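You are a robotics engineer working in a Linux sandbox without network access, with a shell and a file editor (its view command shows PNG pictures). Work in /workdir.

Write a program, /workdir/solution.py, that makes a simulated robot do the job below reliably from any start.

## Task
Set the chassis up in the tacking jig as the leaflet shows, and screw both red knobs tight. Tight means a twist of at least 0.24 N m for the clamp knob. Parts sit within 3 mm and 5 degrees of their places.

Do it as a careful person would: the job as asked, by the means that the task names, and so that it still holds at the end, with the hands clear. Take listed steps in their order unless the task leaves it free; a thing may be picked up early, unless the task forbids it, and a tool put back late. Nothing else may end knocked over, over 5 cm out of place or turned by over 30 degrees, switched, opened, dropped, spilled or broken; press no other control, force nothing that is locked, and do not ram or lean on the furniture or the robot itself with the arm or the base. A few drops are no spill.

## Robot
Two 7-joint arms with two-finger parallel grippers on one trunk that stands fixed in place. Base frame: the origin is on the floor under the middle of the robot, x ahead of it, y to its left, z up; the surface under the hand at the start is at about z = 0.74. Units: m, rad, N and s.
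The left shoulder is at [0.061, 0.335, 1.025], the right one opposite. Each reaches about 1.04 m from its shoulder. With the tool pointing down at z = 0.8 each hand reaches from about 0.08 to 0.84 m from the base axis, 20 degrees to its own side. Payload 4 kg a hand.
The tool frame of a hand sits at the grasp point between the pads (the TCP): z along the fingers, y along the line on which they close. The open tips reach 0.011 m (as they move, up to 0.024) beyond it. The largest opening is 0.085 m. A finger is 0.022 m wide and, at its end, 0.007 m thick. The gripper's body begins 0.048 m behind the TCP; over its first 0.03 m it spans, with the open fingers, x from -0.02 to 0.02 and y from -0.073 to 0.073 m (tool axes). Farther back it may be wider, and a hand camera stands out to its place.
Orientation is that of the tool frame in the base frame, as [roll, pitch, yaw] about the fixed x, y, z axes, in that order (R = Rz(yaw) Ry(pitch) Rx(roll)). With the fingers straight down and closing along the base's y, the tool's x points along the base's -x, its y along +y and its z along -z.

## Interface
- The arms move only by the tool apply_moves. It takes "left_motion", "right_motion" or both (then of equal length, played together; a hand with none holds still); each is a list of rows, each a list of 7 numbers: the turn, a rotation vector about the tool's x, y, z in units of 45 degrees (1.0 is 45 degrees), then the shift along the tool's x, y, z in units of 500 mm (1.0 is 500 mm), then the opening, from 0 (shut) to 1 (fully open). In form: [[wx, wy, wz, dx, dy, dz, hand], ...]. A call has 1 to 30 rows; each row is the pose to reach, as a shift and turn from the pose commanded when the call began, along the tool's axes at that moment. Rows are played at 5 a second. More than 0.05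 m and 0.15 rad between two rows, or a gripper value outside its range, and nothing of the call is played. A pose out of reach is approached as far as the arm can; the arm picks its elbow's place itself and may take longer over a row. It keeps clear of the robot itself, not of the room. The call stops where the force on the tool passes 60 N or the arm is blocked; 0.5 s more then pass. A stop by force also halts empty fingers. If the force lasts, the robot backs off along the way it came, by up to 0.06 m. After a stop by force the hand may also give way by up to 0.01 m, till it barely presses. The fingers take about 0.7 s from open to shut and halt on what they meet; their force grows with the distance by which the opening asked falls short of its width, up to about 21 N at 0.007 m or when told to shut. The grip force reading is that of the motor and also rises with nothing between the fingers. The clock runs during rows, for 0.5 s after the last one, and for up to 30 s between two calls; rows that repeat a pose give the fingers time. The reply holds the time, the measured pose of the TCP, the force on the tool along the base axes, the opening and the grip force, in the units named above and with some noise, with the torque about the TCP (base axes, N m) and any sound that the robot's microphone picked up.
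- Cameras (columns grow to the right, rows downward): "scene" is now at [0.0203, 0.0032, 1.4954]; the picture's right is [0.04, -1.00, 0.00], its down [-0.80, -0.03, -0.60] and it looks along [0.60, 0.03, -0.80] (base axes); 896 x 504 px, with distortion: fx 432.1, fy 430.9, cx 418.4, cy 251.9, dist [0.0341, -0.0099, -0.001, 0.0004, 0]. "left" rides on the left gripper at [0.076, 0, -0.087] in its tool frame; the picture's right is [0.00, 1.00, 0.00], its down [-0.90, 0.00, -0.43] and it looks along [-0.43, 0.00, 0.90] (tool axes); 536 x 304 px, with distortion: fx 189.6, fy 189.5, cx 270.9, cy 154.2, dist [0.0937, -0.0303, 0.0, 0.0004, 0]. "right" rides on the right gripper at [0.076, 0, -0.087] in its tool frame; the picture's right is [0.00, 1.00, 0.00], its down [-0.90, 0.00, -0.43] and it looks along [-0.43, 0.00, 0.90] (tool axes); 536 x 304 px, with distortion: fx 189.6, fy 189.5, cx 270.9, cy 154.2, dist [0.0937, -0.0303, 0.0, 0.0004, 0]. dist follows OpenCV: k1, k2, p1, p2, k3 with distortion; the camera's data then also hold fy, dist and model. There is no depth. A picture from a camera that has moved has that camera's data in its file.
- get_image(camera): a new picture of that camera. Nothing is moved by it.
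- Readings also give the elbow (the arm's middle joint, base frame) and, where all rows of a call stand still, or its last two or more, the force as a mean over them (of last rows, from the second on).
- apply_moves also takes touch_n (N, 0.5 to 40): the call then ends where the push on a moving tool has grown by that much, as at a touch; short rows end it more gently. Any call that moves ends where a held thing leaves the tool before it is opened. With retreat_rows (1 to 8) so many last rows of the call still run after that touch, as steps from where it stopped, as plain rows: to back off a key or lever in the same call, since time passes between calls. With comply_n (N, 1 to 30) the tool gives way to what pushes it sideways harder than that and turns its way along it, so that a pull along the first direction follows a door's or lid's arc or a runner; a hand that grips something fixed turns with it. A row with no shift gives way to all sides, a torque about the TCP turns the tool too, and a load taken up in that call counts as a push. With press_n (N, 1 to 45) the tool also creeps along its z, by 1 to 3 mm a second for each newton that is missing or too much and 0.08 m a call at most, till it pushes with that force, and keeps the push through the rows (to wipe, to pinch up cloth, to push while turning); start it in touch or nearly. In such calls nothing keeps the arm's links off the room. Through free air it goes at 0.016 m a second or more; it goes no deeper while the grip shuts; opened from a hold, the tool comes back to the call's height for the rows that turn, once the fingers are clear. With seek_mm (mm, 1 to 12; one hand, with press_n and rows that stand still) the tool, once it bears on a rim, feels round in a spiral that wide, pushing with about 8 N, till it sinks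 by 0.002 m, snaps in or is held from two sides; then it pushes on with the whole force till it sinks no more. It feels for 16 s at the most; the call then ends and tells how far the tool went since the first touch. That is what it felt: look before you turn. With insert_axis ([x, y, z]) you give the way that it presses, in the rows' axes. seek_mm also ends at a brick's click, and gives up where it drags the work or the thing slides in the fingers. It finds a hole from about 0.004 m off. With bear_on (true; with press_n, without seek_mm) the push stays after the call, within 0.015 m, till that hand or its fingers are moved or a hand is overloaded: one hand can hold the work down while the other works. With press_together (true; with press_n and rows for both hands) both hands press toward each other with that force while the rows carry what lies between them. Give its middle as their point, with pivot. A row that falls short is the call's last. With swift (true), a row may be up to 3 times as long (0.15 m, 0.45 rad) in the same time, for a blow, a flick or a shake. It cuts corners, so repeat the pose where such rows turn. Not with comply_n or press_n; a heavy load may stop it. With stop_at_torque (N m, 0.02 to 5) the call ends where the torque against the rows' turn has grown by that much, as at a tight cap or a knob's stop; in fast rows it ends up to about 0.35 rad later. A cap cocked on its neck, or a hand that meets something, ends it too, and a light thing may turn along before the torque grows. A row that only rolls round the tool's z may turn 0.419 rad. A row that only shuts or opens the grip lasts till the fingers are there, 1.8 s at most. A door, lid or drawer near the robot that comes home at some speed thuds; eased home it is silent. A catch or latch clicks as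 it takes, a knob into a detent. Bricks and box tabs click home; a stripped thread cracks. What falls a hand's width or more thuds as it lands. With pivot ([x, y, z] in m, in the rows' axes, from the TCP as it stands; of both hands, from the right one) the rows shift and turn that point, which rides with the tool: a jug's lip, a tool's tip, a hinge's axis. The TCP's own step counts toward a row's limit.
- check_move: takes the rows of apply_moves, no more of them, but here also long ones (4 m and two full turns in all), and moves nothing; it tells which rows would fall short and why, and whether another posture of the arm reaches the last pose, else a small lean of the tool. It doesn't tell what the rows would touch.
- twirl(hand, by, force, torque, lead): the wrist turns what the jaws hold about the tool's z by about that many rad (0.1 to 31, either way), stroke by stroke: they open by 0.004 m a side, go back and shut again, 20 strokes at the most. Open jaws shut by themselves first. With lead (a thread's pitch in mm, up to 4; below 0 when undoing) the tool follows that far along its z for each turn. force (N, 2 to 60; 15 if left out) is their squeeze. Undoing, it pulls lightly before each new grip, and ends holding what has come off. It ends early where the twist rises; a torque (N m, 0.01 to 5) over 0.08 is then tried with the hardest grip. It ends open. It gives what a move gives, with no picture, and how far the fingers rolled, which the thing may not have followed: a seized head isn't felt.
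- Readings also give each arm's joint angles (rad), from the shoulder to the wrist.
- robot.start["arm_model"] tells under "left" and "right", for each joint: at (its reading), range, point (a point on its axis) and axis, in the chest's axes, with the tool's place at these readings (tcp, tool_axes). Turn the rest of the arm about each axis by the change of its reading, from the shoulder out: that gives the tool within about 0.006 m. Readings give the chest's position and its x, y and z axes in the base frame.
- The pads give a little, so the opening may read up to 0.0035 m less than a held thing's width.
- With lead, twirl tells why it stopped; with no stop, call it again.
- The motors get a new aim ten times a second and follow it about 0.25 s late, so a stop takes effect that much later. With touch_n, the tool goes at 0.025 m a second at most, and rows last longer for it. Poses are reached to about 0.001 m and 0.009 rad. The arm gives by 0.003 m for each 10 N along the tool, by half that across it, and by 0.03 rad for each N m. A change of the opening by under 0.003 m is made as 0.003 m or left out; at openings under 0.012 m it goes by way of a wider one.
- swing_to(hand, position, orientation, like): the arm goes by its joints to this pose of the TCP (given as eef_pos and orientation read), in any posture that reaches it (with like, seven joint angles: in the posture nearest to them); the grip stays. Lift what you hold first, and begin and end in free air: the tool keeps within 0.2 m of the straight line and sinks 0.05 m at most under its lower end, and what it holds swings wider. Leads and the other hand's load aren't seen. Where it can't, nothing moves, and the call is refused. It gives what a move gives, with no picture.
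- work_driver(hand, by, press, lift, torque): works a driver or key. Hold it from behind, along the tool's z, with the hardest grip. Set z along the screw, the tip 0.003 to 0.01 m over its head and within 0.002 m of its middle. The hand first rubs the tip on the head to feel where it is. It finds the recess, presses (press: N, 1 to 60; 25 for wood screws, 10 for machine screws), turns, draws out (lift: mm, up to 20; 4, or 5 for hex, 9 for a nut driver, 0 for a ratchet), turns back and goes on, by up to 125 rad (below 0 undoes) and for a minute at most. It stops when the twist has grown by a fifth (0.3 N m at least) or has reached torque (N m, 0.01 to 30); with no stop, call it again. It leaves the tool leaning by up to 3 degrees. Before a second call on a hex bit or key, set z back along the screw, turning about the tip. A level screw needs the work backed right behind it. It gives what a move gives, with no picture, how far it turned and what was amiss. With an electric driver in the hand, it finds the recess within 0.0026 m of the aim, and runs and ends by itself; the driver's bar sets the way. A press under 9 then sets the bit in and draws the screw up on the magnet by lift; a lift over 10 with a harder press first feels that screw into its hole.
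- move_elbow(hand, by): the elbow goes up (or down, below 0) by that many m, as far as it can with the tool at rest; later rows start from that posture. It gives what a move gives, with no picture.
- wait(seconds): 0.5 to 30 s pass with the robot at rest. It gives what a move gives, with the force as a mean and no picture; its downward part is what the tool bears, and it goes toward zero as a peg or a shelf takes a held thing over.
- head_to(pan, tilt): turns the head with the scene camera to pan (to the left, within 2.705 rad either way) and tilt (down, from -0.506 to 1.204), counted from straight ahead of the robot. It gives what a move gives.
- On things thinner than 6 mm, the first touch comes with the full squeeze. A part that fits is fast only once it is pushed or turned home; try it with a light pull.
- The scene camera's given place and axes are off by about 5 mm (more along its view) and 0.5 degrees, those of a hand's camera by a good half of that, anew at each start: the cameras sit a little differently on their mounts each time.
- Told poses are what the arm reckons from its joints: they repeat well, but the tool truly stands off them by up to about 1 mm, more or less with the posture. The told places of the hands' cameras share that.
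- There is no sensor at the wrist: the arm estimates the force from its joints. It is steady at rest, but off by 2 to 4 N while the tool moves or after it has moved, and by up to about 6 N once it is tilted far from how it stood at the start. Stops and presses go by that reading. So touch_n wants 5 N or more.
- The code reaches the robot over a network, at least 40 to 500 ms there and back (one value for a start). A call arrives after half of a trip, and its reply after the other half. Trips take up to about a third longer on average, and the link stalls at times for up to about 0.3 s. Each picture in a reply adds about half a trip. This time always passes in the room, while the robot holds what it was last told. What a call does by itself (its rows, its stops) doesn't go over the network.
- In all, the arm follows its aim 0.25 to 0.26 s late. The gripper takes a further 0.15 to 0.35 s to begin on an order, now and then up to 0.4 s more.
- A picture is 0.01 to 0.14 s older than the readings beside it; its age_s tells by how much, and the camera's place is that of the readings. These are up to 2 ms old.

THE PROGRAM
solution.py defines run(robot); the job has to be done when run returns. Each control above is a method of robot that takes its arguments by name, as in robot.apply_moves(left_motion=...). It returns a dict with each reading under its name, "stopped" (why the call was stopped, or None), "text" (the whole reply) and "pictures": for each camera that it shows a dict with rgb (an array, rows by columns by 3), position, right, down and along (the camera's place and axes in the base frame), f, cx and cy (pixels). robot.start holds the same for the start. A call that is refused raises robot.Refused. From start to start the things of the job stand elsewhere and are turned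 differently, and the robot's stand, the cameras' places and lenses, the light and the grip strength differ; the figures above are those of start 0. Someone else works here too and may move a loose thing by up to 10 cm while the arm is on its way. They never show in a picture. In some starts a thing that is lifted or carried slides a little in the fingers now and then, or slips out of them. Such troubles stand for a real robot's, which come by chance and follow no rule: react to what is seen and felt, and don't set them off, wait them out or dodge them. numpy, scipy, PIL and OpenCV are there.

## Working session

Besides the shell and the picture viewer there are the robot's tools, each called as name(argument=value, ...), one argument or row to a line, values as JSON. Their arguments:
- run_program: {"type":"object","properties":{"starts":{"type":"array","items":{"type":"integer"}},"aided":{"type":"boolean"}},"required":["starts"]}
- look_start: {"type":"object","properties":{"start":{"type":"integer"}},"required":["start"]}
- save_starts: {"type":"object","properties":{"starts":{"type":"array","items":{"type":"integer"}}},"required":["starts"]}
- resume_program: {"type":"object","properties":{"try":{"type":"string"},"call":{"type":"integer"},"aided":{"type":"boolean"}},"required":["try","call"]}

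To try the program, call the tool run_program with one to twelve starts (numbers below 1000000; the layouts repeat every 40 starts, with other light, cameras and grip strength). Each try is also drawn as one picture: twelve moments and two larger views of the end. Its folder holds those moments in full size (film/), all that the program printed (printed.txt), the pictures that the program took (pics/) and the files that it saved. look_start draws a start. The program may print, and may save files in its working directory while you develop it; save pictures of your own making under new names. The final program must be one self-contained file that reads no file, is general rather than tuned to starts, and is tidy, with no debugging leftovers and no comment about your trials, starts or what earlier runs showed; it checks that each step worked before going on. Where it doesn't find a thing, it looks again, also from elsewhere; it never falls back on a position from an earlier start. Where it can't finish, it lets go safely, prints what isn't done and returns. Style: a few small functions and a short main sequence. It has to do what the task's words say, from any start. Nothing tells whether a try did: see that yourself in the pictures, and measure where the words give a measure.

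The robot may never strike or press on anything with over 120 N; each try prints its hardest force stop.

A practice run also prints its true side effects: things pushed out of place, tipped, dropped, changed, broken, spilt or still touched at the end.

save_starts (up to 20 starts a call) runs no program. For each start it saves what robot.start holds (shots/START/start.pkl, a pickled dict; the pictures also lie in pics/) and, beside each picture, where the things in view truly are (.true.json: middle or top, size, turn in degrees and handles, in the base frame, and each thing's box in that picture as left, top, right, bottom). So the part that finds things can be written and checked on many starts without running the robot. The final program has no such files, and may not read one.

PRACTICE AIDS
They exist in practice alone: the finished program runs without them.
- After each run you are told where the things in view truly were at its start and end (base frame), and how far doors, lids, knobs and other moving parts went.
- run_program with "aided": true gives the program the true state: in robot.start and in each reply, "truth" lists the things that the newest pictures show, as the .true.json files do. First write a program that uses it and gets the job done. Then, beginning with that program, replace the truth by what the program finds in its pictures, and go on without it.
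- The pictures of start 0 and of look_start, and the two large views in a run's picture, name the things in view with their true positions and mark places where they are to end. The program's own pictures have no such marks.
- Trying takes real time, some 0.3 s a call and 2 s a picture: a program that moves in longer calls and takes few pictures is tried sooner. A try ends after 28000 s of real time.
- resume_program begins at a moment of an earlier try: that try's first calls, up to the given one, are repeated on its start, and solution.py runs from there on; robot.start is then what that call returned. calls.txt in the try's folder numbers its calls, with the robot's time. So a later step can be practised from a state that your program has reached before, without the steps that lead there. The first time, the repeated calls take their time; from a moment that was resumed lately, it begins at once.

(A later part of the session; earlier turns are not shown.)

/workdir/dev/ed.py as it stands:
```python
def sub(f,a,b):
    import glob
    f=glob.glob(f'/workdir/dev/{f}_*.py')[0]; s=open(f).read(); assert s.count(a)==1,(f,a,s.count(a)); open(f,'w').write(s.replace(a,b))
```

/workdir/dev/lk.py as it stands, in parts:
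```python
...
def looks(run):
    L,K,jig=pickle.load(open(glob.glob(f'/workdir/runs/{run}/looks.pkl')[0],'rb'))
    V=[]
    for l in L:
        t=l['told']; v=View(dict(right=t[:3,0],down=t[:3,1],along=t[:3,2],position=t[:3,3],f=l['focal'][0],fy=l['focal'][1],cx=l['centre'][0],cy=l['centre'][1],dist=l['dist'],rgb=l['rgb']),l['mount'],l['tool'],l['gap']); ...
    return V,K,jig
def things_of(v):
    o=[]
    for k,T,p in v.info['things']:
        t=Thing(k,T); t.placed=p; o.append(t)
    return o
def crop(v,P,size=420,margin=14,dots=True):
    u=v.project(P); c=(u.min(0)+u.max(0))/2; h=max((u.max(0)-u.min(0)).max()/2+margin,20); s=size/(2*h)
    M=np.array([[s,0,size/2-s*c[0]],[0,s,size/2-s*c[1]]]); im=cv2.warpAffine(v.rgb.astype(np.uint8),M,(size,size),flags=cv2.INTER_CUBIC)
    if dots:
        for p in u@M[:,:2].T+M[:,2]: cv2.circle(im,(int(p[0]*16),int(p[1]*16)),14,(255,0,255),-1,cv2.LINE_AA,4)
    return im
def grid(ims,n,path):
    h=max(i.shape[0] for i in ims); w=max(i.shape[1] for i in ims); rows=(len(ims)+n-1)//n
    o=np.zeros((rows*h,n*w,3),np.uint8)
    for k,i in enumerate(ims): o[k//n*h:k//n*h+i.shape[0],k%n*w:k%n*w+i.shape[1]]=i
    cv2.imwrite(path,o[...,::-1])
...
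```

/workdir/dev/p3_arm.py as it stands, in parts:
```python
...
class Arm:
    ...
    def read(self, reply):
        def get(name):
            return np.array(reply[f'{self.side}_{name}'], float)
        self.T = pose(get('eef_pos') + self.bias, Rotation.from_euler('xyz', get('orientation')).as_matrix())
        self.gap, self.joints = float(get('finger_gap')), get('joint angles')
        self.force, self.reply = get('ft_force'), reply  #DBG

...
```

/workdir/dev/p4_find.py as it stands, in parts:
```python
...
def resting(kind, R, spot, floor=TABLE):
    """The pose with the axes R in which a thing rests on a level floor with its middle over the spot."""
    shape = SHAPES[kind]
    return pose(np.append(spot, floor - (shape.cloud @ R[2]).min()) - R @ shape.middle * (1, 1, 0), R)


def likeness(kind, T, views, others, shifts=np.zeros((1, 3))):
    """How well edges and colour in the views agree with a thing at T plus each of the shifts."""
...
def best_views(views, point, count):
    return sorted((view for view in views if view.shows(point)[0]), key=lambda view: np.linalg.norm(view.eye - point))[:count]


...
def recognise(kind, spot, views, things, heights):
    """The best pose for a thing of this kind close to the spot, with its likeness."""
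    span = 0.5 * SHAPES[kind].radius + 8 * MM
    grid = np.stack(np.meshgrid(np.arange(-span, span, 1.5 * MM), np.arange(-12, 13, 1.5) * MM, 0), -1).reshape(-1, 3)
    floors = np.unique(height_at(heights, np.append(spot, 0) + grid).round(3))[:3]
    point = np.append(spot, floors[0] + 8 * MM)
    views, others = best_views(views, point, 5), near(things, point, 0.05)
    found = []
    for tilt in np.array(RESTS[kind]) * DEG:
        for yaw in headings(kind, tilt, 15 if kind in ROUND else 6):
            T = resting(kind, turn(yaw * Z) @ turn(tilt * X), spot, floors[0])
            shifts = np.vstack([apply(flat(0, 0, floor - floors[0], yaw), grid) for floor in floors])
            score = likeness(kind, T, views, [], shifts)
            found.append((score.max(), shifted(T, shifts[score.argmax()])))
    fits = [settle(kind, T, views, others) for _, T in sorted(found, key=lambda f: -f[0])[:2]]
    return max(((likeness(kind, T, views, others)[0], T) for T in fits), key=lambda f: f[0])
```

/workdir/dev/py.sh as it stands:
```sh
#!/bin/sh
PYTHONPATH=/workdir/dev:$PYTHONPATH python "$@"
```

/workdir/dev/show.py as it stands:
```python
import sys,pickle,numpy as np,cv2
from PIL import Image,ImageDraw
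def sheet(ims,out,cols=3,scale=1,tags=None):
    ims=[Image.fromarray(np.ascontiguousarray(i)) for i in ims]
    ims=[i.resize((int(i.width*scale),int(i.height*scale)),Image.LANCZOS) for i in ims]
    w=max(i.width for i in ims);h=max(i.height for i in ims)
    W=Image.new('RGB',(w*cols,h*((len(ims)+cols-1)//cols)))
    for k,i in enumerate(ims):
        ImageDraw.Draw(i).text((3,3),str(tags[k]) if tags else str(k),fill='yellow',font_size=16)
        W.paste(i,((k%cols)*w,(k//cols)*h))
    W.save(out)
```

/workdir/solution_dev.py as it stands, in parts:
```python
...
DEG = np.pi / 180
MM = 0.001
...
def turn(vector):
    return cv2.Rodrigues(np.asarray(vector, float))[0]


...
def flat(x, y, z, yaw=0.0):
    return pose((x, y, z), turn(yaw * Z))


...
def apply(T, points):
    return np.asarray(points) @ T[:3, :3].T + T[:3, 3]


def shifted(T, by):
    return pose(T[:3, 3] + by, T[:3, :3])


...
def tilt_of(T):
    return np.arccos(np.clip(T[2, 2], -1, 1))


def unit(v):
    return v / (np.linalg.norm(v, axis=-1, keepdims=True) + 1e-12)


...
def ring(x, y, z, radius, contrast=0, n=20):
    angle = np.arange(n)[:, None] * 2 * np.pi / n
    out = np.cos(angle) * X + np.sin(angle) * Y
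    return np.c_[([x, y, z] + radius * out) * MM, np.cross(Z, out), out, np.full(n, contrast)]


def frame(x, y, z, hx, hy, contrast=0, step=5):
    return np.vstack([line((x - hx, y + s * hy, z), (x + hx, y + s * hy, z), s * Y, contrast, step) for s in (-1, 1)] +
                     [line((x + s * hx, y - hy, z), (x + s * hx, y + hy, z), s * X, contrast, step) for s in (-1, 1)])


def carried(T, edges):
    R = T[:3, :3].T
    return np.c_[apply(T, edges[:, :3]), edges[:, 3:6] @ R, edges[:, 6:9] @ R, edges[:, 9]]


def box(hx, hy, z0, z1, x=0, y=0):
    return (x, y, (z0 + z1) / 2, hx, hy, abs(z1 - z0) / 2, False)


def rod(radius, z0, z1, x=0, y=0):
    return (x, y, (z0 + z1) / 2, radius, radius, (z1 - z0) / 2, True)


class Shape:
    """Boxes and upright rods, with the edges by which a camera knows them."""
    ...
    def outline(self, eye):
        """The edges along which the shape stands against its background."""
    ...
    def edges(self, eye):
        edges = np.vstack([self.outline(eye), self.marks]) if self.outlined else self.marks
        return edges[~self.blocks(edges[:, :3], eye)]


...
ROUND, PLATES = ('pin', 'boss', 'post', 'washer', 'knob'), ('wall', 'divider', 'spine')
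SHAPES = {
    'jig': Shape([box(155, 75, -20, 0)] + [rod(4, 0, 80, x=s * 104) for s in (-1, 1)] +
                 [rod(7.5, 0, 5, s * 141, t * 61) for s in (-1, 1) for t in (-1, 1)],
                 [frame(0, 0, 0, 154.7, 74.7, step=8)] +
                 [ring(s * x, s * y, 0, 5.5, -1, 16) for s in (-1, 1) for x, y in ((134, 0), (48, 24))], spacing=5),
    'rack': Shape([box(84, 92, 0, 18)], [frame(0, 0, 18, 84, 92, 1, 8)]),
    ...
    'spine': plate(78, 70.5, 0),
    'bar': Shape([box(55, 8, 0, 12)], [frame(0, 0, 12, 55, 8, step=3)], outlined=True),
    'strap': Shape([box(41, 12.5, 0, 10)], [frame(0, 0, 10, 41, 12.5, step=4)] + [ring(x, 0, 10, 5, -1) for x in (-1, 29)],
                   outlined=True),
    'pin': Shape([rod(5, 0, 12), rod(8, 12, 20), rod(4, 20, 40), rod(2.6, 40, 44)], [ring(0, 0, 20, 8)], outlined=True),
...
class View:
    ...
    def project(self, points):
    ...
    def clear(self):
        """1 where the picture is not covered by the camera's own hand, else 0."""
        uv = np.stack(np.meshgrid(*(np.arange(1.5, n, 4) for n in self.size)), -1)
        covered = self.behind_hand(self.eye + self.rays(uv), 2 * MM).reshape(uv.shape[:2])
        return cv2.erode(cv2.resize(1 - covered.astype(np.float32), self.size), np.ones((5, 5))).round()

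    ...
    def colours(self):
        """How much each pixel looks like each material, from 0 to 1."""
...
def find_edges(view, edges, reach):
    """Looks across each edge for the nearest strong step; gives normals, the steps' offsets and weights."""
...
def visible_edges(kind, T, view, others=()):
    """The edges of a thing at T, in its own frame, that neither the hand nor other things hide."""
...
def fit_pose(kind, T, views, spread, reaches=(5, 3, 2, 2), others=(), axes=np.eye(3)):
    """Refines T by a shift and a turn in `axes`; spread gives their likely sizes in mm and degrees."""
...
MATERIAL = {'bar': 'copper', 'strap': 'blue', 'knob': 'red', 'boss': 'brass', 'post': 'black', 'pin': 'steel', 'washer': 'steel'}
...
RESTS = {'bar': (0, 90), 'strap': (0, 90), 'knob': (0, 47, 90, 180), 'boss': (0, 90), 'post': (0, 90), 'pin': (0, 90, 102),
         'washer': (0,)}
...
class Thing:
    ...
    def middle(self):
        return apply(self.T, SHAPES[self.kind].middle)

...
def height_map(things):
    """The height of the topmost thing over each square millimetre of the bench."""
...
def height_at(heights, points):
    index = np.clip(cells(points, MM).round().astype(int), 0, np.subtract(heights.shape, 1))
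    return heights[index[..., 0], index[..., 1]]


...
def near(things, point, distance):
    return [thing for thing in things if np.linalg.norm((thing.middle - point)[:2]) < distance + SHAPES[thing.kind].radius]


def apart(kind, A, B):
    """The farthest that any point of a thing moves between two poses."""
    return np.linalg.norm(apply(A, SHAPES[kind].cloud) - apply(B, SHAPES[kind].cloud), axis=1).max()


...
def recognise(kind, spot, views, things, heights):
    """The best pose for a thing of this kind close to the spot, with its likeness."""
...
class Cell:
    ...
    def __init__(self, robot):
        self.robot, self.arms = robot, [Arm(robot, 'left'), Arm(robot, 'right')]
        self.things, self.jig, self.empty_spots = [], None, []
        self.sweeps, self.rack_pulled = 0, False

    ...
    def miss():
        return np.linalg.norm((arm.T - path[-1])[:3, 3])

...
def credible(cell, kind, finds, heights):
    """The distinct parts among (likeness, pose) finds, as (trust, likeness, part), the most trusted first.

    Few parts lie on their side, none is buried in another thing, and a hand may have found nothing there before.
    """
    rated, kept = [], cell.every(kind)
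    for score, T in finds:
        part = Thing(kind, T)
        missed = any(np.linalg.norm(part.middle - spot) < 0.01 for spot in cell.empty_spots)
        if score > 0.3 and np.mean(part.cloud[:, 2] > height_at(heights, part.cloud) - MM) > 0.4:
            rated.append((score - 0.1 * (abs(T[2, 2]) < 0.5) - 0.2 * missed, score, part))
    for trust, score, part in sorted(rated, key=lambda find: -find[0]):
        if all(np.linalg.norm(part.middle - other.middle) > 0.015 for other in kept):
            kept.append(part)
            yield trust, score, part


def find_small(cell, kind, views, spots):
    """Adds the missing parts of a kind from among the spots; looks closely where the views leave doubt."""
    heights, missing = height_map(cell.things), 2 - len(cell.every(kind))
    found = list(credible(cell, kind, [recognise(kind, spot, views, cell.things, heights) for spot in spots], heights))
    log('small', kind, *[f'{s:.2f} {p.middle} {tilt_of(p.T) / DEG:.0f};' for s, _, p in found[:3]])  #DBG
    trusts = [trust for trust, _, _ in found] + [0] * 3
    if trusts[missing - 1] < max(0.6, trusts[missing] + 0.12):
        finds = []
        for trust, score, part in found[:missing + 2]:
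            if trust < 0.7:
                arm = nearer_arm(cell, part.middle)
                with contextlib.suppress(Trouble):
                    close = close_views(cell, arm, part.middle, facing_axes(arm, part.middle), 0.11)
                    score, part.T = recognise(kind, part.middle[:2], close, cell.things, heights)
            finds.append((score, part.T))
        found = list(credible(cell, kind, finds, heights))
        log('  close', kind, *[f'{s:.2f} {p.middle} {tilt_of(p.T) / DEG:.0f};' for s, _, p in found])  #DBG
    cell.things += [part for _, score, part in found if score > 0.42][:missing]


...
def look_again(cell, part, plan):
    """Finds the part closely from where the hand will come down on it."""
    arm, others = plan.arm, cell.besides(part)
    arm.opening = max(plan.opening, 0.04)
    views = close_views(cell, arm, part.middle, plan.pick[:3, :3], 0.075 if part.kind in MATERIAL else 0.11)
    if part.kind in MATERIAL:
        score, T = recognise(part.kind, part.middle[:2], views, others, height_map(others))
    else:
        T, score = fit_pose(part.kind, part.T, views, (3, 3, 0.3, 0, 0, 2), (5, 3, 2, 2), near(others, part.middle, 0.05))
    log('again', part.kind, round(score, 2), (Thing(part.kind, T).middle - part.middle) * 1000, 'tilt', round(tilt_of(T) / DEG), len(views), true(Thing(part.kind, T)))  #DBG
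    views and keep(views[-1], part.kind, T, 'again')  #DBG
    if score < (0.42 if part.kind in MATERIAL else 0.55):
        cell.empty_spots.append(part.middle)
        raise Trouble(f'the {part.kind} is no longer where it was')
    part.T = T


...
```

```bash
cd /workdir/dev; cat > t20.py <<'EOF'
from lk import *
import h
# re-run recognise on the close looks of runs: best score per rest tilt
def by_tilt(kind,spot,views,others):
    keep=h.RESTS[kind]; out=[]
    for t in keep:
        h.RESTS[kind]=(t,); out.append(recognise(kind,spot,views,others,height_map(others)))
    h.RESTS[kind]=keep; return out
for run in sys.argv[2:]:
    V,K,jig=looks(run)
    for i,kind,T,tag in K:
        if tag!='again' or kind not in sys.argv[1].split(','): continue
        v=V[i]; p=Thing(kind,T); others=[t for t in things_of(v) if not(t.kind==kind and np.linalg.norm(t.middle-p.middle)<0.03)]
        tr=[t for t in v.info['truth'] or [] if kind in t['name'] and np.linalg.norm(t['centre']-p.middle)<0.02]
        r=by_tilt(kind,p.middle[:2],V[i-1:i+1],others)
        print(run,i+1,kind,' '.join(f'{t}:{s:.2f}' for t,(s,_) in zip(RESTS[kind],r)),'TRUE',[(t['tilt'],t['foot_top_z']) for t in tr],flush=True)
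EOF
python t20.py bar,strap,knob,boss,pin 016_start7 016_start9 016_start2 013_start1 016_start10 2>&1 | tail -80
```

```text
016_start7 38 bar 0:0.87 90:0.76 TRUE [(0, [0.74, 0.752])]
016_start7 44 bar 0:0.90 90:0.61 TRUE [(0, [0.74, 0.752])]
016_start7 47 bar 0:0.89 90:0.77 TRUE [(0, [0.74, 0.752])]
016_start7 75 bar 0:0.78 90:0.81 TRUE [(0, [0.756, 0.768])]
016_start7 81 pin 0:0.78 90:0.33 102:0.45 TRUE [(0, [0.74, 0.784])]
016_start7 84 pin 0:0.68 90:0.29 102:0.31 TRUE [(0, [0.74, 0.784])]
016_start7 90 pin 0:0.66 90:0.27 102:0.33 TRUE [(0, [0.74, 0.784])]
016_start7 102 boss 0:0.48 90:0.58 TRUE [(90, [0.738, 0.758])]
016_start7 124 boss 0:0.45 90:0.57 TRUE [(90, [0.737, 0.759])]
016_start7 146 boss 0:0.51 90:0.56 TRUE [(90, [0.737, 0.759])]
016_start7 168 boss 0:0.49 90:0.54 TRUE [(90, [0.736, 0.759])]
016_start7 190 boss 0:0.50 90:0.57 TRUE [(90, [0.736, 0.759])]
016_start9 60 boss 0:0.66 90:0.33 TRUE [(0, [0.76, 0.776])]
016_start9 63 bar 0:0.82 90:0.67 TRUE [(0, [0.74, 0.752])]
016_start9 69 bar 0:0.85 90:0.70 TRUE [(0, [0.74, 0.752])]
016_start9 75 pin 0:0.34 90:0.53 102:0.42 TRUE [(90, [0.738, 0.757])]
016_start9 77 pin 0:0.27 90:0.58 102:0.48 TRUE [(90, [0.738, 0.757])]
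016_start9 80 pin 0:0.66 90:0.26 102:0.28 TRUE [(0, [0.74, 0.784])]
016_start9 86 pin 0:0.70 90:0.25 102:0.31 TRUE [(0, [0.74, 0.784])]
016_start9 98 boss 0:0.72 90:0.40 TRUE [(0, [0.74, 0.756])]
016_start9 104 boss 0:0.52 90:0.57 TRUE [(90, [0.738, 0.758])]
016_start9 170 strap 0:0.91 90:0.75 TRUE [(0, [0.74, 0.75])]
016_start9 176 strap 0:0.91 90:0.51 TRUE []
016_start9 258 knob 0:0.88 47:0.84 90:0.78 180:0.84 TRUE []
016_start9 264 knob 0:0.87 47:0.84 90:0.80 180:0.83 TRUE []
016_start2 28 bar 0:0.82 90:0.72 TRUE [(0, [0.74, 0.752])]
016_start2 46 bar 0:0.55 90:0.77 TRUE [(90, [0.74, 0.756])]
016_start2 64 bar 0:0.55 90:0.78 TRUE [(90, [0.74, 0.756])]
016_start2 67 bar 0:0.91 90:0.72 TRUE [(0, [0.74, 0.752])]
016_start2 73 bar 0:0.60 90:0.82 TRUE [(90, [0.74, 0.756])]
016_start2 79 pin 0:0.69 90:0.24 102:0.28 TRUE [(0, [0.74, 0.784])]
013_start1 28 boss 0:0.82 90:0.43 TRUE [(0, [0.76, 0.776])]
013_start1 31 bar 0:0.91 90:0.78 TRUE [(0, [0.74, 0.752])]
013_start1 34 bar 0:0.89 90:0.69 TRUE [(0, [0.74, 0.752])]
013_start1 40 bar 0:0.91 90:0.88 TRUE [(0, [0.74, 0.752])]
013_start1 68 bar 0:0.85 90:0.75 TRUE [(0, [0.756, 0.768])]
013_start1 74 pin 0:0.70 90:0.26 102:0.28 TRUE [(0, [0.74, 0.784])]
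013_start1 80 pin 0:0.62 90:0.29 102:0.31 TRUE [(0, [0.74, 0.784])]
013_start1 92 boss 0:0.85 90:0.47 TRUE [(0, [0.74, 0.756])]
013_start1 98 boss 0:0.81 90:0.42 TRUE [(0, [0.74, 0.756])]
013_start1 146 strap 0:0.90 90:0.48 TRUE []
013_start1 152 strap 0:0.91 90:0.52 TRUE [(0, [0.74, 0.75])]
013_start1 170 knob 0:0.88 47:0.86 90:0.82 180:0.85 TRUE []
013_start1 176 knob 0:0.88 47:0.85 90:0.80 180:0.84 TRUE []
016_start10 48 boss 0:0.80 90:0.38 TRUE [(12, [0.755, 0.776])]
016_start10 51 boss 0:0.78 90:0.40 TRUE [(0, [0.76, 0.776])]
016_start10 54 bar 0:0.88 90:0.74 TRUE [(0, [0.74, 0.752])]
016_start10 62 bar 0:0.89 90:0.75 TRUE [(0, [0.74, 0.752])]
016_start10 68 pin 0:0.62 90:0.28 102:0.31 TRUE [(0, [0.74, 0.784])]
016_start10 74 pin 0:0.65 90:0.26 102:0.27 TRUE [(0, [0.74, 0.784])]
016_start10 94 boss 0:0.82 90:0.45 TRUE [(0, [0.74, 0.756])]
016_start10 100 boss 0:0.85 90:0.47 TRUE [(0, [0.74, 0.756])]
```

```bash
cd /workdir/dev; cat > /tmp/e7.py <<'EOF'
from ed import sub
sub('p1','''    'jig': Shape([box(155, 75, -20, 0)] + [rod(4, 0, 80, x=s * 104) for s in (-1, 1)] +
''','''    'jig': Shape([box(155, 75, -20, -4), box(63, 75, -4, 0)] + [box(37, 75, -4, 0, x=s * 118) for s in (-1, 1)] +
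                 [box(82, 9.5, -4, 0, y=s * 65.5) for s in (-1, 1)] + [rod(4, 0, 80, x=s * 104) for s in (-1, 1)] +
''')
sub('p4','''def settle(kind, T, views, others):
    """Fits a thing as resting level, or as clearly tilted where that agrees better with the views."""
''','''def hovering(kind, T, heights):
    cloud = apply(T, SHAPES[kind].cloud)
    return (cloud[:, 2] - height_at(heights, cloud)).min()


def settle(kind, T, views, others, heights):
    """Fits a thing as resting level, or as clearly tilted where that agrees better with the views."""
''')
sub('p4','''    return tilted if better > share + 0.1 and len(views) > 1 and apart(kind, T, tilted) > 2.5 * MM else T
''','''    distinct = better > share + 0.1 and len(views) > 1 and apart(kind, T, tilted) > 2.5 * MM
    return tilted if distinct and hovering(kind, tilted, heights) < 2.5 * MM else T
''')
sub('p4','settle(kind, T, views, others) for','settle(kind, T, views, others, heights) for')
EOF
./py.sh /tmp/e7.py; cat >> t20.py <<'EOF'
EOF
python - <<'EOF'
s=open('/workdir/dev/t20.py').read()
s=s.replace('for run in sys.argv[2:]:','''def soft(kind,T,views,others):
    tot=[]
    for v in views:
        e=carried(T,visible_edges(kind,T,v,others))
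        if len(e)<4: continue
        n,t,w=find_edges(v,e,2); tot+=list(w*np.exp(-(((v.project(e[:,:3])*n).sum(1)-t)/0.9)**2))
    return np.mean(tot)
def iou(kind,T,views):
    a=b=0
    for v in views:
        m=np.zeros(v.clear.shape,np.uint8)
        for sk in SHAPES[kind].skins: cv2.fillConvexPoly(m,cv2.convexHull((v.project(apply(T,sk))*16).round().astype(np.int32)),255,cv2.LINE_8,4)
        band=cv2.dilate(m,np.ones((21,21)))>0; m=m>0; c=v.colours[MATERIAL[kind]]*v.clear
        a+=c[m].sum(); b+=v.clear[m].sum()+c[band&~m].sum()
    return a/b
IMS=[]
for run in sys.argv[2:]:''')
s=s.replace("f'{t}:{s:.2f}' for t,(s,_) in","f'{t}: {s:.2f} {soft(kind,P,V[i-1:i+1],near(others,p.middle,.05)):.2f} {iou(kind,P,V[i-1:i+1]):.2f} |' for t,(s,P) in")
s+='''        if kind=='boss' and r[1][0]>r[0][0] and len(IMS)<16:
            for w in V[i-1:i+1]: IMS+=[crop(w,apply(r[1][1],visible_edges(kind,r[1][1],w)[:,:3]),300,8,d) for d in (0,1)]
IMS and grid(IMS,4,'/workdir/v/a.png')
'''
open('/workdir/dev/t20.py','w').write(s)
EOF
python t20.py bar,knob,boss 016_start9 016_start7 016_start2 013_start1 2>&1 | cut -c1-170
```

```text
016_start9 60 boss 0: 0.66 0.79 0.48 | 90: 0.33 0.34 0.40 | TRUE [(0, [0.76, 0.776])]
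016_start9 63 bar 0: 0.82 0.78 0.55 | 90: 0.67 0.61 0.48 | TRUE [(0, [0.74, 0.752])]
016_start9 69 bar 0: 0.85 0.56 0.77 | 90: 0.70 0.53 0.73 | TRUE [(0, [0.74, 0.752])]
016_start9 98 boss 0: 0.72 0.78 0.51 | 90: 0.40 0.37 0.46 | TRUE [(0, [0.74, 0.756])]
016_start9 104 boss 0: 0.52 0.42 0.65 | 90: 0.57 0.52 0.65 | TRUE [(90, [0.738, 0.758])]
016_start9 258 knob 0: 0.88 0.82 0.93 | 47: 0.84 0.45 0.87 | 90: 0.78 0.25 0.88 | 180: 0.67 0.38 0.79 | TRUE []
016_start9 264 knob 0: 0.87 0.80 0.93 | 47: 0.84 0.42 0.87 | 90: 0.80 0.35 0.91 | 180: 0.70 0.39 0.81 | TRUE []
016_start7 38 bar 0: 0.87 0.50 0.79 | 90: 0.76 0.75 0.75 | TRUE [(0, [0.74, 0.752])]
016_start7 44 bar 0: 0.90 0.76 0.90 | 90: 0.61 0.07 0.85 | TRUE [(0, [0.74, 0.752])]
016_start7 47 bar 0: 0.89 0.61 0.90 | 90: 0.77 0.66 0.85 | TRUE [(0, [0.74, 0.752])]
016_start7 75 bar 0: 0.77 0.71 0.73 | 90: 0.81 0.85 0.67 | TRUE [(0, [0.756, 0.768])]
016_start7 102 boss 0: 0.48 0.40 0.69 | 90: 0.58 0.57 0.68 | TRUE [(90, [0.738, 0.758])]
016_start7 124 boss 0: 0.45 0.43 0.67 | 90: 0.57 0.64 0.70 | TRUE [(90, [0.737, 0.759])]
016_start7 146 boss 0: 0.51 0.42 0.65 | 90: 0.56 0.54 0.71 | TRUE [(90, [0.737, 0.759])]
016_start7 168 boss 0: 0.49 0.42 0.63 | 90: 0.54 0.56 0.70 | TRUE [(90, [0.736, 0.759])]
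016_start7 190 boss 0: 0.50 0.40 0.66 | 90: 0.57 0.54 0.71 | TRUE [(90, [0.736, 0.759])]
016_start2 28 bar 0: 0.82 0.69 0.53 | 90: 0.72 0.64 0.48 | TRUE [(0, [0.74, 0.752])]
016_start2 46 bar 0: 0.55 0.39 0.45 | 90: 0.77 0.79 0.80 | TRUE [(90, [0.74, 0.756])]
016_start2 64 bar 0: 0.55 0.53 0.42 | 90: 0.78 0.67 0.52 | TRUE [(90, [0.74, 0.756])]
016_start2 67 bar 0: 0.91 0.59 0.91 | 90: 0.72 0.14 0.81 | TRUE [(0, [0.74, 0.752])]
016_start2 73 bar 0: 0.60 0.39 0.60 | 90: 0.82 0.69 0.71 | TRUE [(90, [0.74, 0.756])]
013_start1 28 boss 0: 0.82 0.75 0.76 | 90: 0.43 0.29 0.70 | TRUE [(0, [0.76, 0.776])]
013_start1 31 bar 0: 0.91 0.78 0.92 | 90: 0.78 0.75 0.81 | TRUE [(0, [0.74, 0.752])]
013_start1 34 bar 0: 0.89 0.72 0.88 | 90: 0.69 0.11 0.75 | TRUE [(0, [0.74, 0.752])]
013_start1 40 bar 0: 0.91 0.68 0.92 | 90: 0.88 0.63 0.91 | TRUE [(0, [0.74, 0.752])]
013_start1 68 bar 0: 0.86 0.73 0.91 | 90: 0.75 0.77 0.80 | TRUE [(0, [0.756, 0.768])]
013_start1 92 boss 0: 0.85 0.77 0.77 | 90: 0.47 0.32 0.68 | TRUE [(0, [0.74, 0.756])]
013_start1 98 boss 0: 0.81 0.79 0.67 | 90: 0.42 0.33 0.58 | TRUE [(0, [0.74, 0.756])]
013_start1 170 knob 0: 0.88 0.86 0.91 | 47: 0.86 0.46 0.87 | 90: 0.82 0.44 0.89 | 180: 0.69 0.33 0.80 | TRUE []
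013_start1 176 knob 0: 0.88 0.79 0.93 | 47: 0.85 0.53 0.87 | 90: 0.80 0.55 0.89 | 180: 0.73 0.43 0.83 | TRUE []
```

View /workdir/v/a.png

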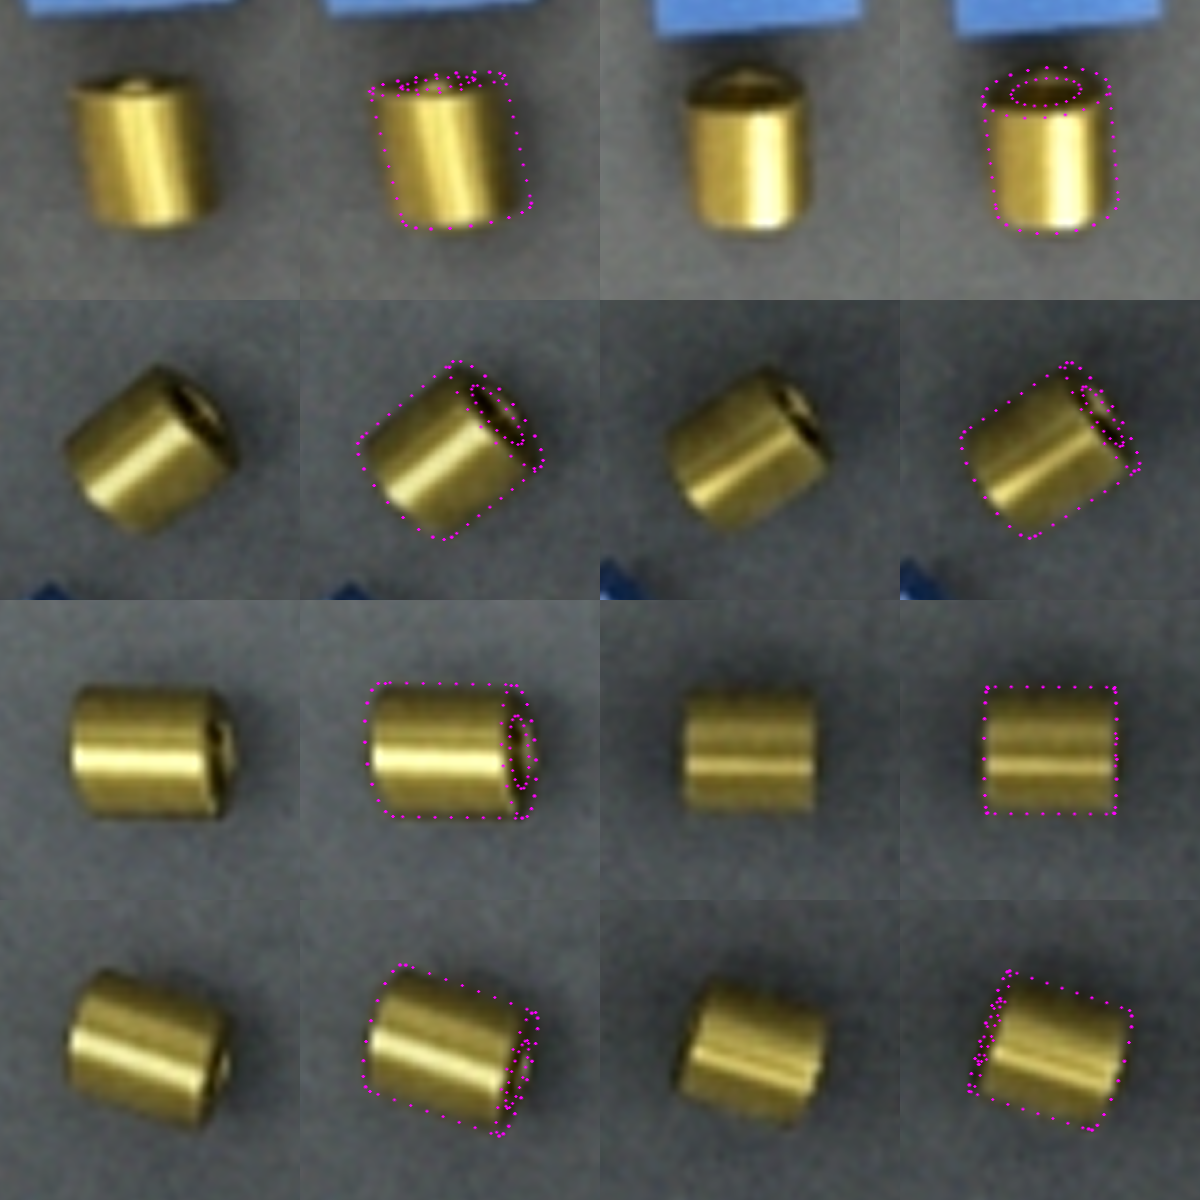

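```bash
cd /workdir/dev; cat > /tmp/e8.py <<'EOF'
from ed import sub
sub('p1','''        edges = np.vstack([self.outline(eye), self.marks]) if self.outlined else self.marks
''','''        edges = self.marks
        if self.outlined:
            edges = np.vstack([self.outline(eye), edges[abs(unit(eye - edges[:, :3])[:, 2]) > self.outlined]])
''') if False else None
sub('p1','''        edges = np.vstack([self.outline(eye), self.marks]) if self.outlined else self.marks
''','''        edges = self.marks
        if self.outlined:
            grazing = self.solids[0][2] and abs(unit(eye - self.middle)[2]) < 0.35
            edges = self.outline(eye) if grazing else np.vstack([self.outline(eye), edges])
''')
sub('p1','''[frame(0, 0, 12, 55, 8, step=3)], outlined=True)''','''[frame(0, 0, z, 55, 8, step=3) for z in (0, 12)], outlined=True)''')
sub('p1','''[frame(0, 0, 10, 41, 12.5, step=4)] + [ring(x, 0, 10, 5, -1) for x in (-1, 29)],
                   outlined=True)''','''[frame(0, 0, z, 41, 12.5, step=4) for z in (0, 10)] +
                   [ring(x, 0, z, 5, -1) for x in (-1, 29) for z in (0, 10)], outlined=True)''')
s=open('/workdir/dev/p4_find.py').read()
a=s.index('def settle(')
s=s[:a]+'''def settle(kind, T, views, others, heights):
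    """Fits a thing as resting level, or as clearly tilted where that agrees better with the views; gives pose and share."""
    T, share = fit_pose(kind, T, views, (3, 3, 0.3, 0, 0, 8), (3, 2, 2), others)
    tilted, better = fit_pose(kind, T, views, (3, 3, 3, 10, 10, 8), (4, 3, 2, 2), others)
    distinct = better > share + 0.1 and len(views) > 1 and apart(kind, T, tilted) > 2.5 * MM
    return (tilted, better - 0.1) if distinct and hovering(kind, tilted, heights) < 2.5 * MM else (T, share)


def doubt(part, misses):
    """What speaks against a find: few parts are overturned, and a hand may have missed one that seemed to lie just so."""
    tried = sum(miss.kind == part.kind and np.linalg.norm(miss.middle - part.middle) < 0.01 and
                abs(tilt_of(miss.T) - tilt_of(part.T)) < 25 * DEG for miss in misses)
    return 0.03 * (part.T[2, 2] < 0.8) + 0.12 * tried


def recognise(kind, spot, views, things, heights, misses):
    """The best pose for a thing of this kind close to the spot, with its likeness."""
    span = 0.5 * SHAPES[kind].radius + 8 * MM
    grid = np.stack(np.meshgrid(np.arange(-span, span, 1.5 * MM), np.arange(-12, 13, 1.5) * MM, 0), -1).reshape(-1, 3)
    floors = np.unique(height_at(heights, np.append(spot, 0) + grid).round(3))[:3]
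    point = np.append(spot, floors[0] + 8 * MM)
    views, others = best_views(views, point, 5), near(things, point, 0.05)
    fits = []
    for tilt in np.array(RESTS[kind]) * DEG:
        found = []
        for yaw in headings(kind, tilt, 15 if kind in ROUND else 6):
            for floor in floors:
                T, shifts = resting(kind, turn(yaw * Z) @ turn(tilt * X), spot, floor), apply(flat(0, 0, 0, yaw), grid)
                score = likeness(kind, T, views, [], shifts)
                found.append((score.max(), shifted(T, shifts[score.argmax()])))
        for _, T in sorted(found, key=lambda f: -f[0])[:2]:
            T, share = settle(kind, T, views, others, heights)
            score = likeness(kind, T, views, others)[0]
            fits.append((score + 0.25 * share - doubt(Thing(kind, T), misses), score, T))
    return max(fits, key=lambda f: f[0])[1:]
'''
s=s.replace('''            for floor in floors:
                T, shifts = resting(kind, turn(yaw * Z) @ turn(tilt * X), spot, floor), apply(flat(0, 0, 0, yaw), grid)
                score = likeness(kind, T, views, [], shifts)
                found.append((score.max(), shifted(T, shifts[score.argmax()])))
''','''            T = resting(kind, turn(yaw * Z) @ turn(tilt * X), spot, floors[0])
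            shifts = np.array([apply(flat(0, 0, floor - floors[0], yaw), grid) for floor in floors])
            scores = likeness(kind, T, views, [], np.vstack(shifts)).reshape(len(floors), -1)
            found += [(score.max(), shifted(T, shift[score.argmax()])) for score, shift in zip(scores, shifts)]
''')
open('/workdir/dev/p4_find.py','w').write(s)
sub('p6','self.things, self.jig, self.empty_spots = ','self.things, self.jig, self.misses = ')
sub('p7','''    """The distinct parts among (likeness, pose) finds, as (trust, likeness, part), the most trusted first.

    Few parts lie on their side, none is buried in another thing, and a hand may have found nothing there before.
    """''','''    """The distinct, unburied parts among (likeness, pose) finds, as (trust, likeness, part), the most trusted first."""''')
sub('p7','''        missed = any(np.linalg.norm(part.middle - spot) < 0.01 for spot in cell.empty_spots)
''','')
sub('p7','''score - 0.1 * (abs(T[2, 2]) < 0.5) - 0.2 * missed''','''score - 2 * doubt(part, cell.misses)''')
sub('p7','recognise(kind, spot, views, cell.things, heights) for','recognise(kind, spot, views, cell.things, heights, cell.misses) for')
sub('p7','close, cell.things, heights)','close, cell.things, heights, cell.misses)')
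sub('p8','views, others, height_map(others))','views, others, height_map(others), cell.misses)')
sub('p8','''        cell.empty_spots.append(part.middle)
        raise''','''        cell.misses.append(Thing(part.kind, part.T))
        raise''')
sub('p8','''        cell.empty_spots.append(part.middle)
        let_go''','''        cell.misses.append(Thing(part.kind, part.T))
        let_go''')
EOF
./py.sh /tmp/e8.py; sed -i 's/height_map(others)))/height_map(others),[]))/' t20.py; python t20.py bar,boss,strap,pin 016_start9 016_start7 016_start2 013_start1 2>&1 | cut -c1-170 | sed 's/TRUE \[(\([0-9]*\).*/T \1/'
```

```text
016_start9 60 boss 0: 0.66 0.79 0.48 | 90: 0.35 0.36 0.43 | T 0
016_start9 63 bar 0: 0.84 0.79 0.55 | 90: 0.53 0.46 0.43 | T 0
016_start9 69 bar 0: 0.86 0.58 0.77 | 90: 0.65 0.23 0.73 | T 0
016_start9 75 pin 0: 0.34 0.31 0.38 | 90: 0.55 0.38 0.42 | 102: 0.42 0.40 0.29 | T 90
016_start9 77 pin 0: 0.27 0.38 0.32 | 90: 0.58 0.64 0.42 | 102: 0.48 0.51 0.41 | T 90
016_start9 80 pin 0: 0.66 0.69 0.69 | 90: 0.20 0.25 0.45 | 102: 0.28 0.23 0.48 | T 0
016_start9 86 pin 0: 0.70 0.70 0.67 | 90: 0.23 0.23 0.44 | 102: 0.26 0.24 0.47 | T 0
016_start9 98 boss 0: 0.72 0.78 0.51 | 90: 0.43 0.36 0.47 | T 0
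016_start9 104 boss 0: 0.52 0.42 0.65 | 90: 0.61 0.54 0.65 | T 90
016_start9 170 strap 0: 0.91 0.83 0.94 | 90: 0.39 0.14 0.60 | T 0
016_start9 176 strap 0: 0.91 0.88 0.95 | 90: 0.40 0.22 0.55 | TRUE []
016_start7 38 bar 0: 0.88 0.47 0.79 | 90: 0.68 0.24 0.65 | T 0
016_start7 44 bar 0: 0.90 0.75 0.89 | 90: 0.70 0.54 0.87 | T 0
016_start7 47 bar 0: 0.88 0.62 0.90 | 90: 0.75 0.63 0.85 | T 0
016_start7 75 bar 0: 0.79 0.75 0.72 | 90: 0.63 0.26 0.64 | T 0
016_start7 81 pin 0: 0.78 0.66 0.34 | 90: 0.31 0.29 0.29 | 102: 0.34 0.25 0.31 | T 0
016_start7 84 pin 0: 0.68 0.64 0.37 | 90: 0.27 0.27 0.31 | 102: 0.31 0.27 0.32 | T 0
016_start7 90 pin 0: 0.66 0.66 0.41 | 90: 0.29 0.28 0.35 | 102: 0.33 0.29 0.35 | T 0
016_start7 102 boss 0: 0.48 0.40 0.69 | 90: 0.66 0.64 0.68 | T 90
016_start7 124 boss 0: 0.45 0.43 0.67 | 90: 0.64 0.67 0.70 | T 90
016_start7 146 boss 0: 0.51 0.42 0.65 | 90: 0.62 0.56 0.71 | T 90
016_start7 168 boss 0: 0.49 0.42 0.63 | 90: 0.61 0.62 0.70 | T 90
016_start7 190 boss 0: 0.50 0.40 0.66 | 90: 0.62 0.53 0.71 | T 90
016_start2 28 bar 0: 0.83 0.67 0.53 | 90: 0.60 0.56 0.50 | T 0
016_start2 46 bar 0: 0.47 0.04 0.65 | 90: 0.61 0.60 0.56 | T 90
016_start2 64 bar 0: 0.54 0.38 0.38 | 90: 0.79 0.68 0.52 | T 90
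016_start2 67 bar 0: 0.91 0.61 0.91 | 90: 0.71 0.13 0.81 | T 0
016_start2 73 bar 0: 0.61 0.37 0.60 | 90: 0.80 0.66 0.71 | T 90
016_start2 79 pin 0: 0.69 0.69 0.66 | 90: 0.23 0.22 0.47 | 102: 0.28 0.24 0.48 | T 0
013_start1 28 boss 0: 0.82 0.75 0.76 | 90: 0.47 0.35 0.67 | T 0
013_start1 31 bar 0: 0.91 0.73 0.92 | 90: 0.68 0.37 0.82 | T 0
013_start1 34 bar 0: 0.90 0.70 0.88 | 90: 0.66 0.32 0.78 | T 0
013_start1 40 bar 0: 0.91 0.68 0.92 | 90: 0.77 0.56 0.86 | T 0
013_start1 68 bar 0: 0.86 0.73 0.91 | 90: 0.65 0.21 0.82 | T 0
013_start1 74 pin 0: 0.70 0.57 0.43 | 90: 0.24 0.22 0.35 | 102: 0.26 0.23 0.37 | T 0
013_start1 80 pin 0: 0.62 0.62 0.48 | 90: 0.28 0.23 0.37 | 102: 0.31 0.22 0.39 | T 0
013_start1 92 boss 0: 0.85 0.77 0.77 | 90: 0.50 0.31 0.69 | T 0
013_start1 98 boss 0: 0.81 0.79 0.67 | 90: 0.47 0.31 0.64 | T 0
013_start1 146 strap 0: 0.90 0.75 0.95 | 90: 0.40 0.21 0.59 | TRUE []
013_start1 152 strap 0: 0.91 0.79 0.94 | 90: 0.37 0.23 0.58 | T 0
```

```bash
cd /workdir/dev; ls; cat build.sh; wc -l p[0-9]_*.py; ./build.sh; ls ../runs | tail -5
```

```text
arm1.py
bak013
bak016
build.sh
cal0.pkl
core0.py
dbg.py
ed.py
fitlib.py
geo.py
h.py
jigs.pkl
lg.sh
lk.py
m1.py
m2.py
p0_head.py
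p1_shapes.py
p2_vision.py
p3_arm.py
p4_find.py
p5_plan.py
p6_move.py
p7_survey.py
p8_work.py
p9_debug.py
py.sh
show.py
smoke.py
solution_013.py
solution_016.py
t1.py
t10.py
t11.py
t12.py
t2.py
t20.py
t3.py
t4.py
t4b.py
t4c.py
t5.py
t6.py
t7.py
t8.py
t9.py
x_fine.py
x_survey.py
#!/bin/sh
# build.sh: debug build; build.sh final: strips the #DBG lines
cd /workdir/dev
if [ "$1" = final ]; then cat p[0-8]_*.py | grep -v '#DBG' > ../solution.py; else cat p[0-9]_*.py > ../solution.py; fi
python -c "import ast;ast.parse(open('../solution.py').read())" && wc -l ../solution.py
   84 p0_head.py
  167 p1_shapes.py
  220 p2_vision.py
  113 p3_arm.py
  175 p4_find.py
  174 p5_plan.py
  107 p6_move.py
  136 p7_survey.py
  442 p8_work.py
   28 p9_debug.py
 1646 total
1646 ../solution.py
016_start2
016_start5
016_start7
016_start9
017_start0
```

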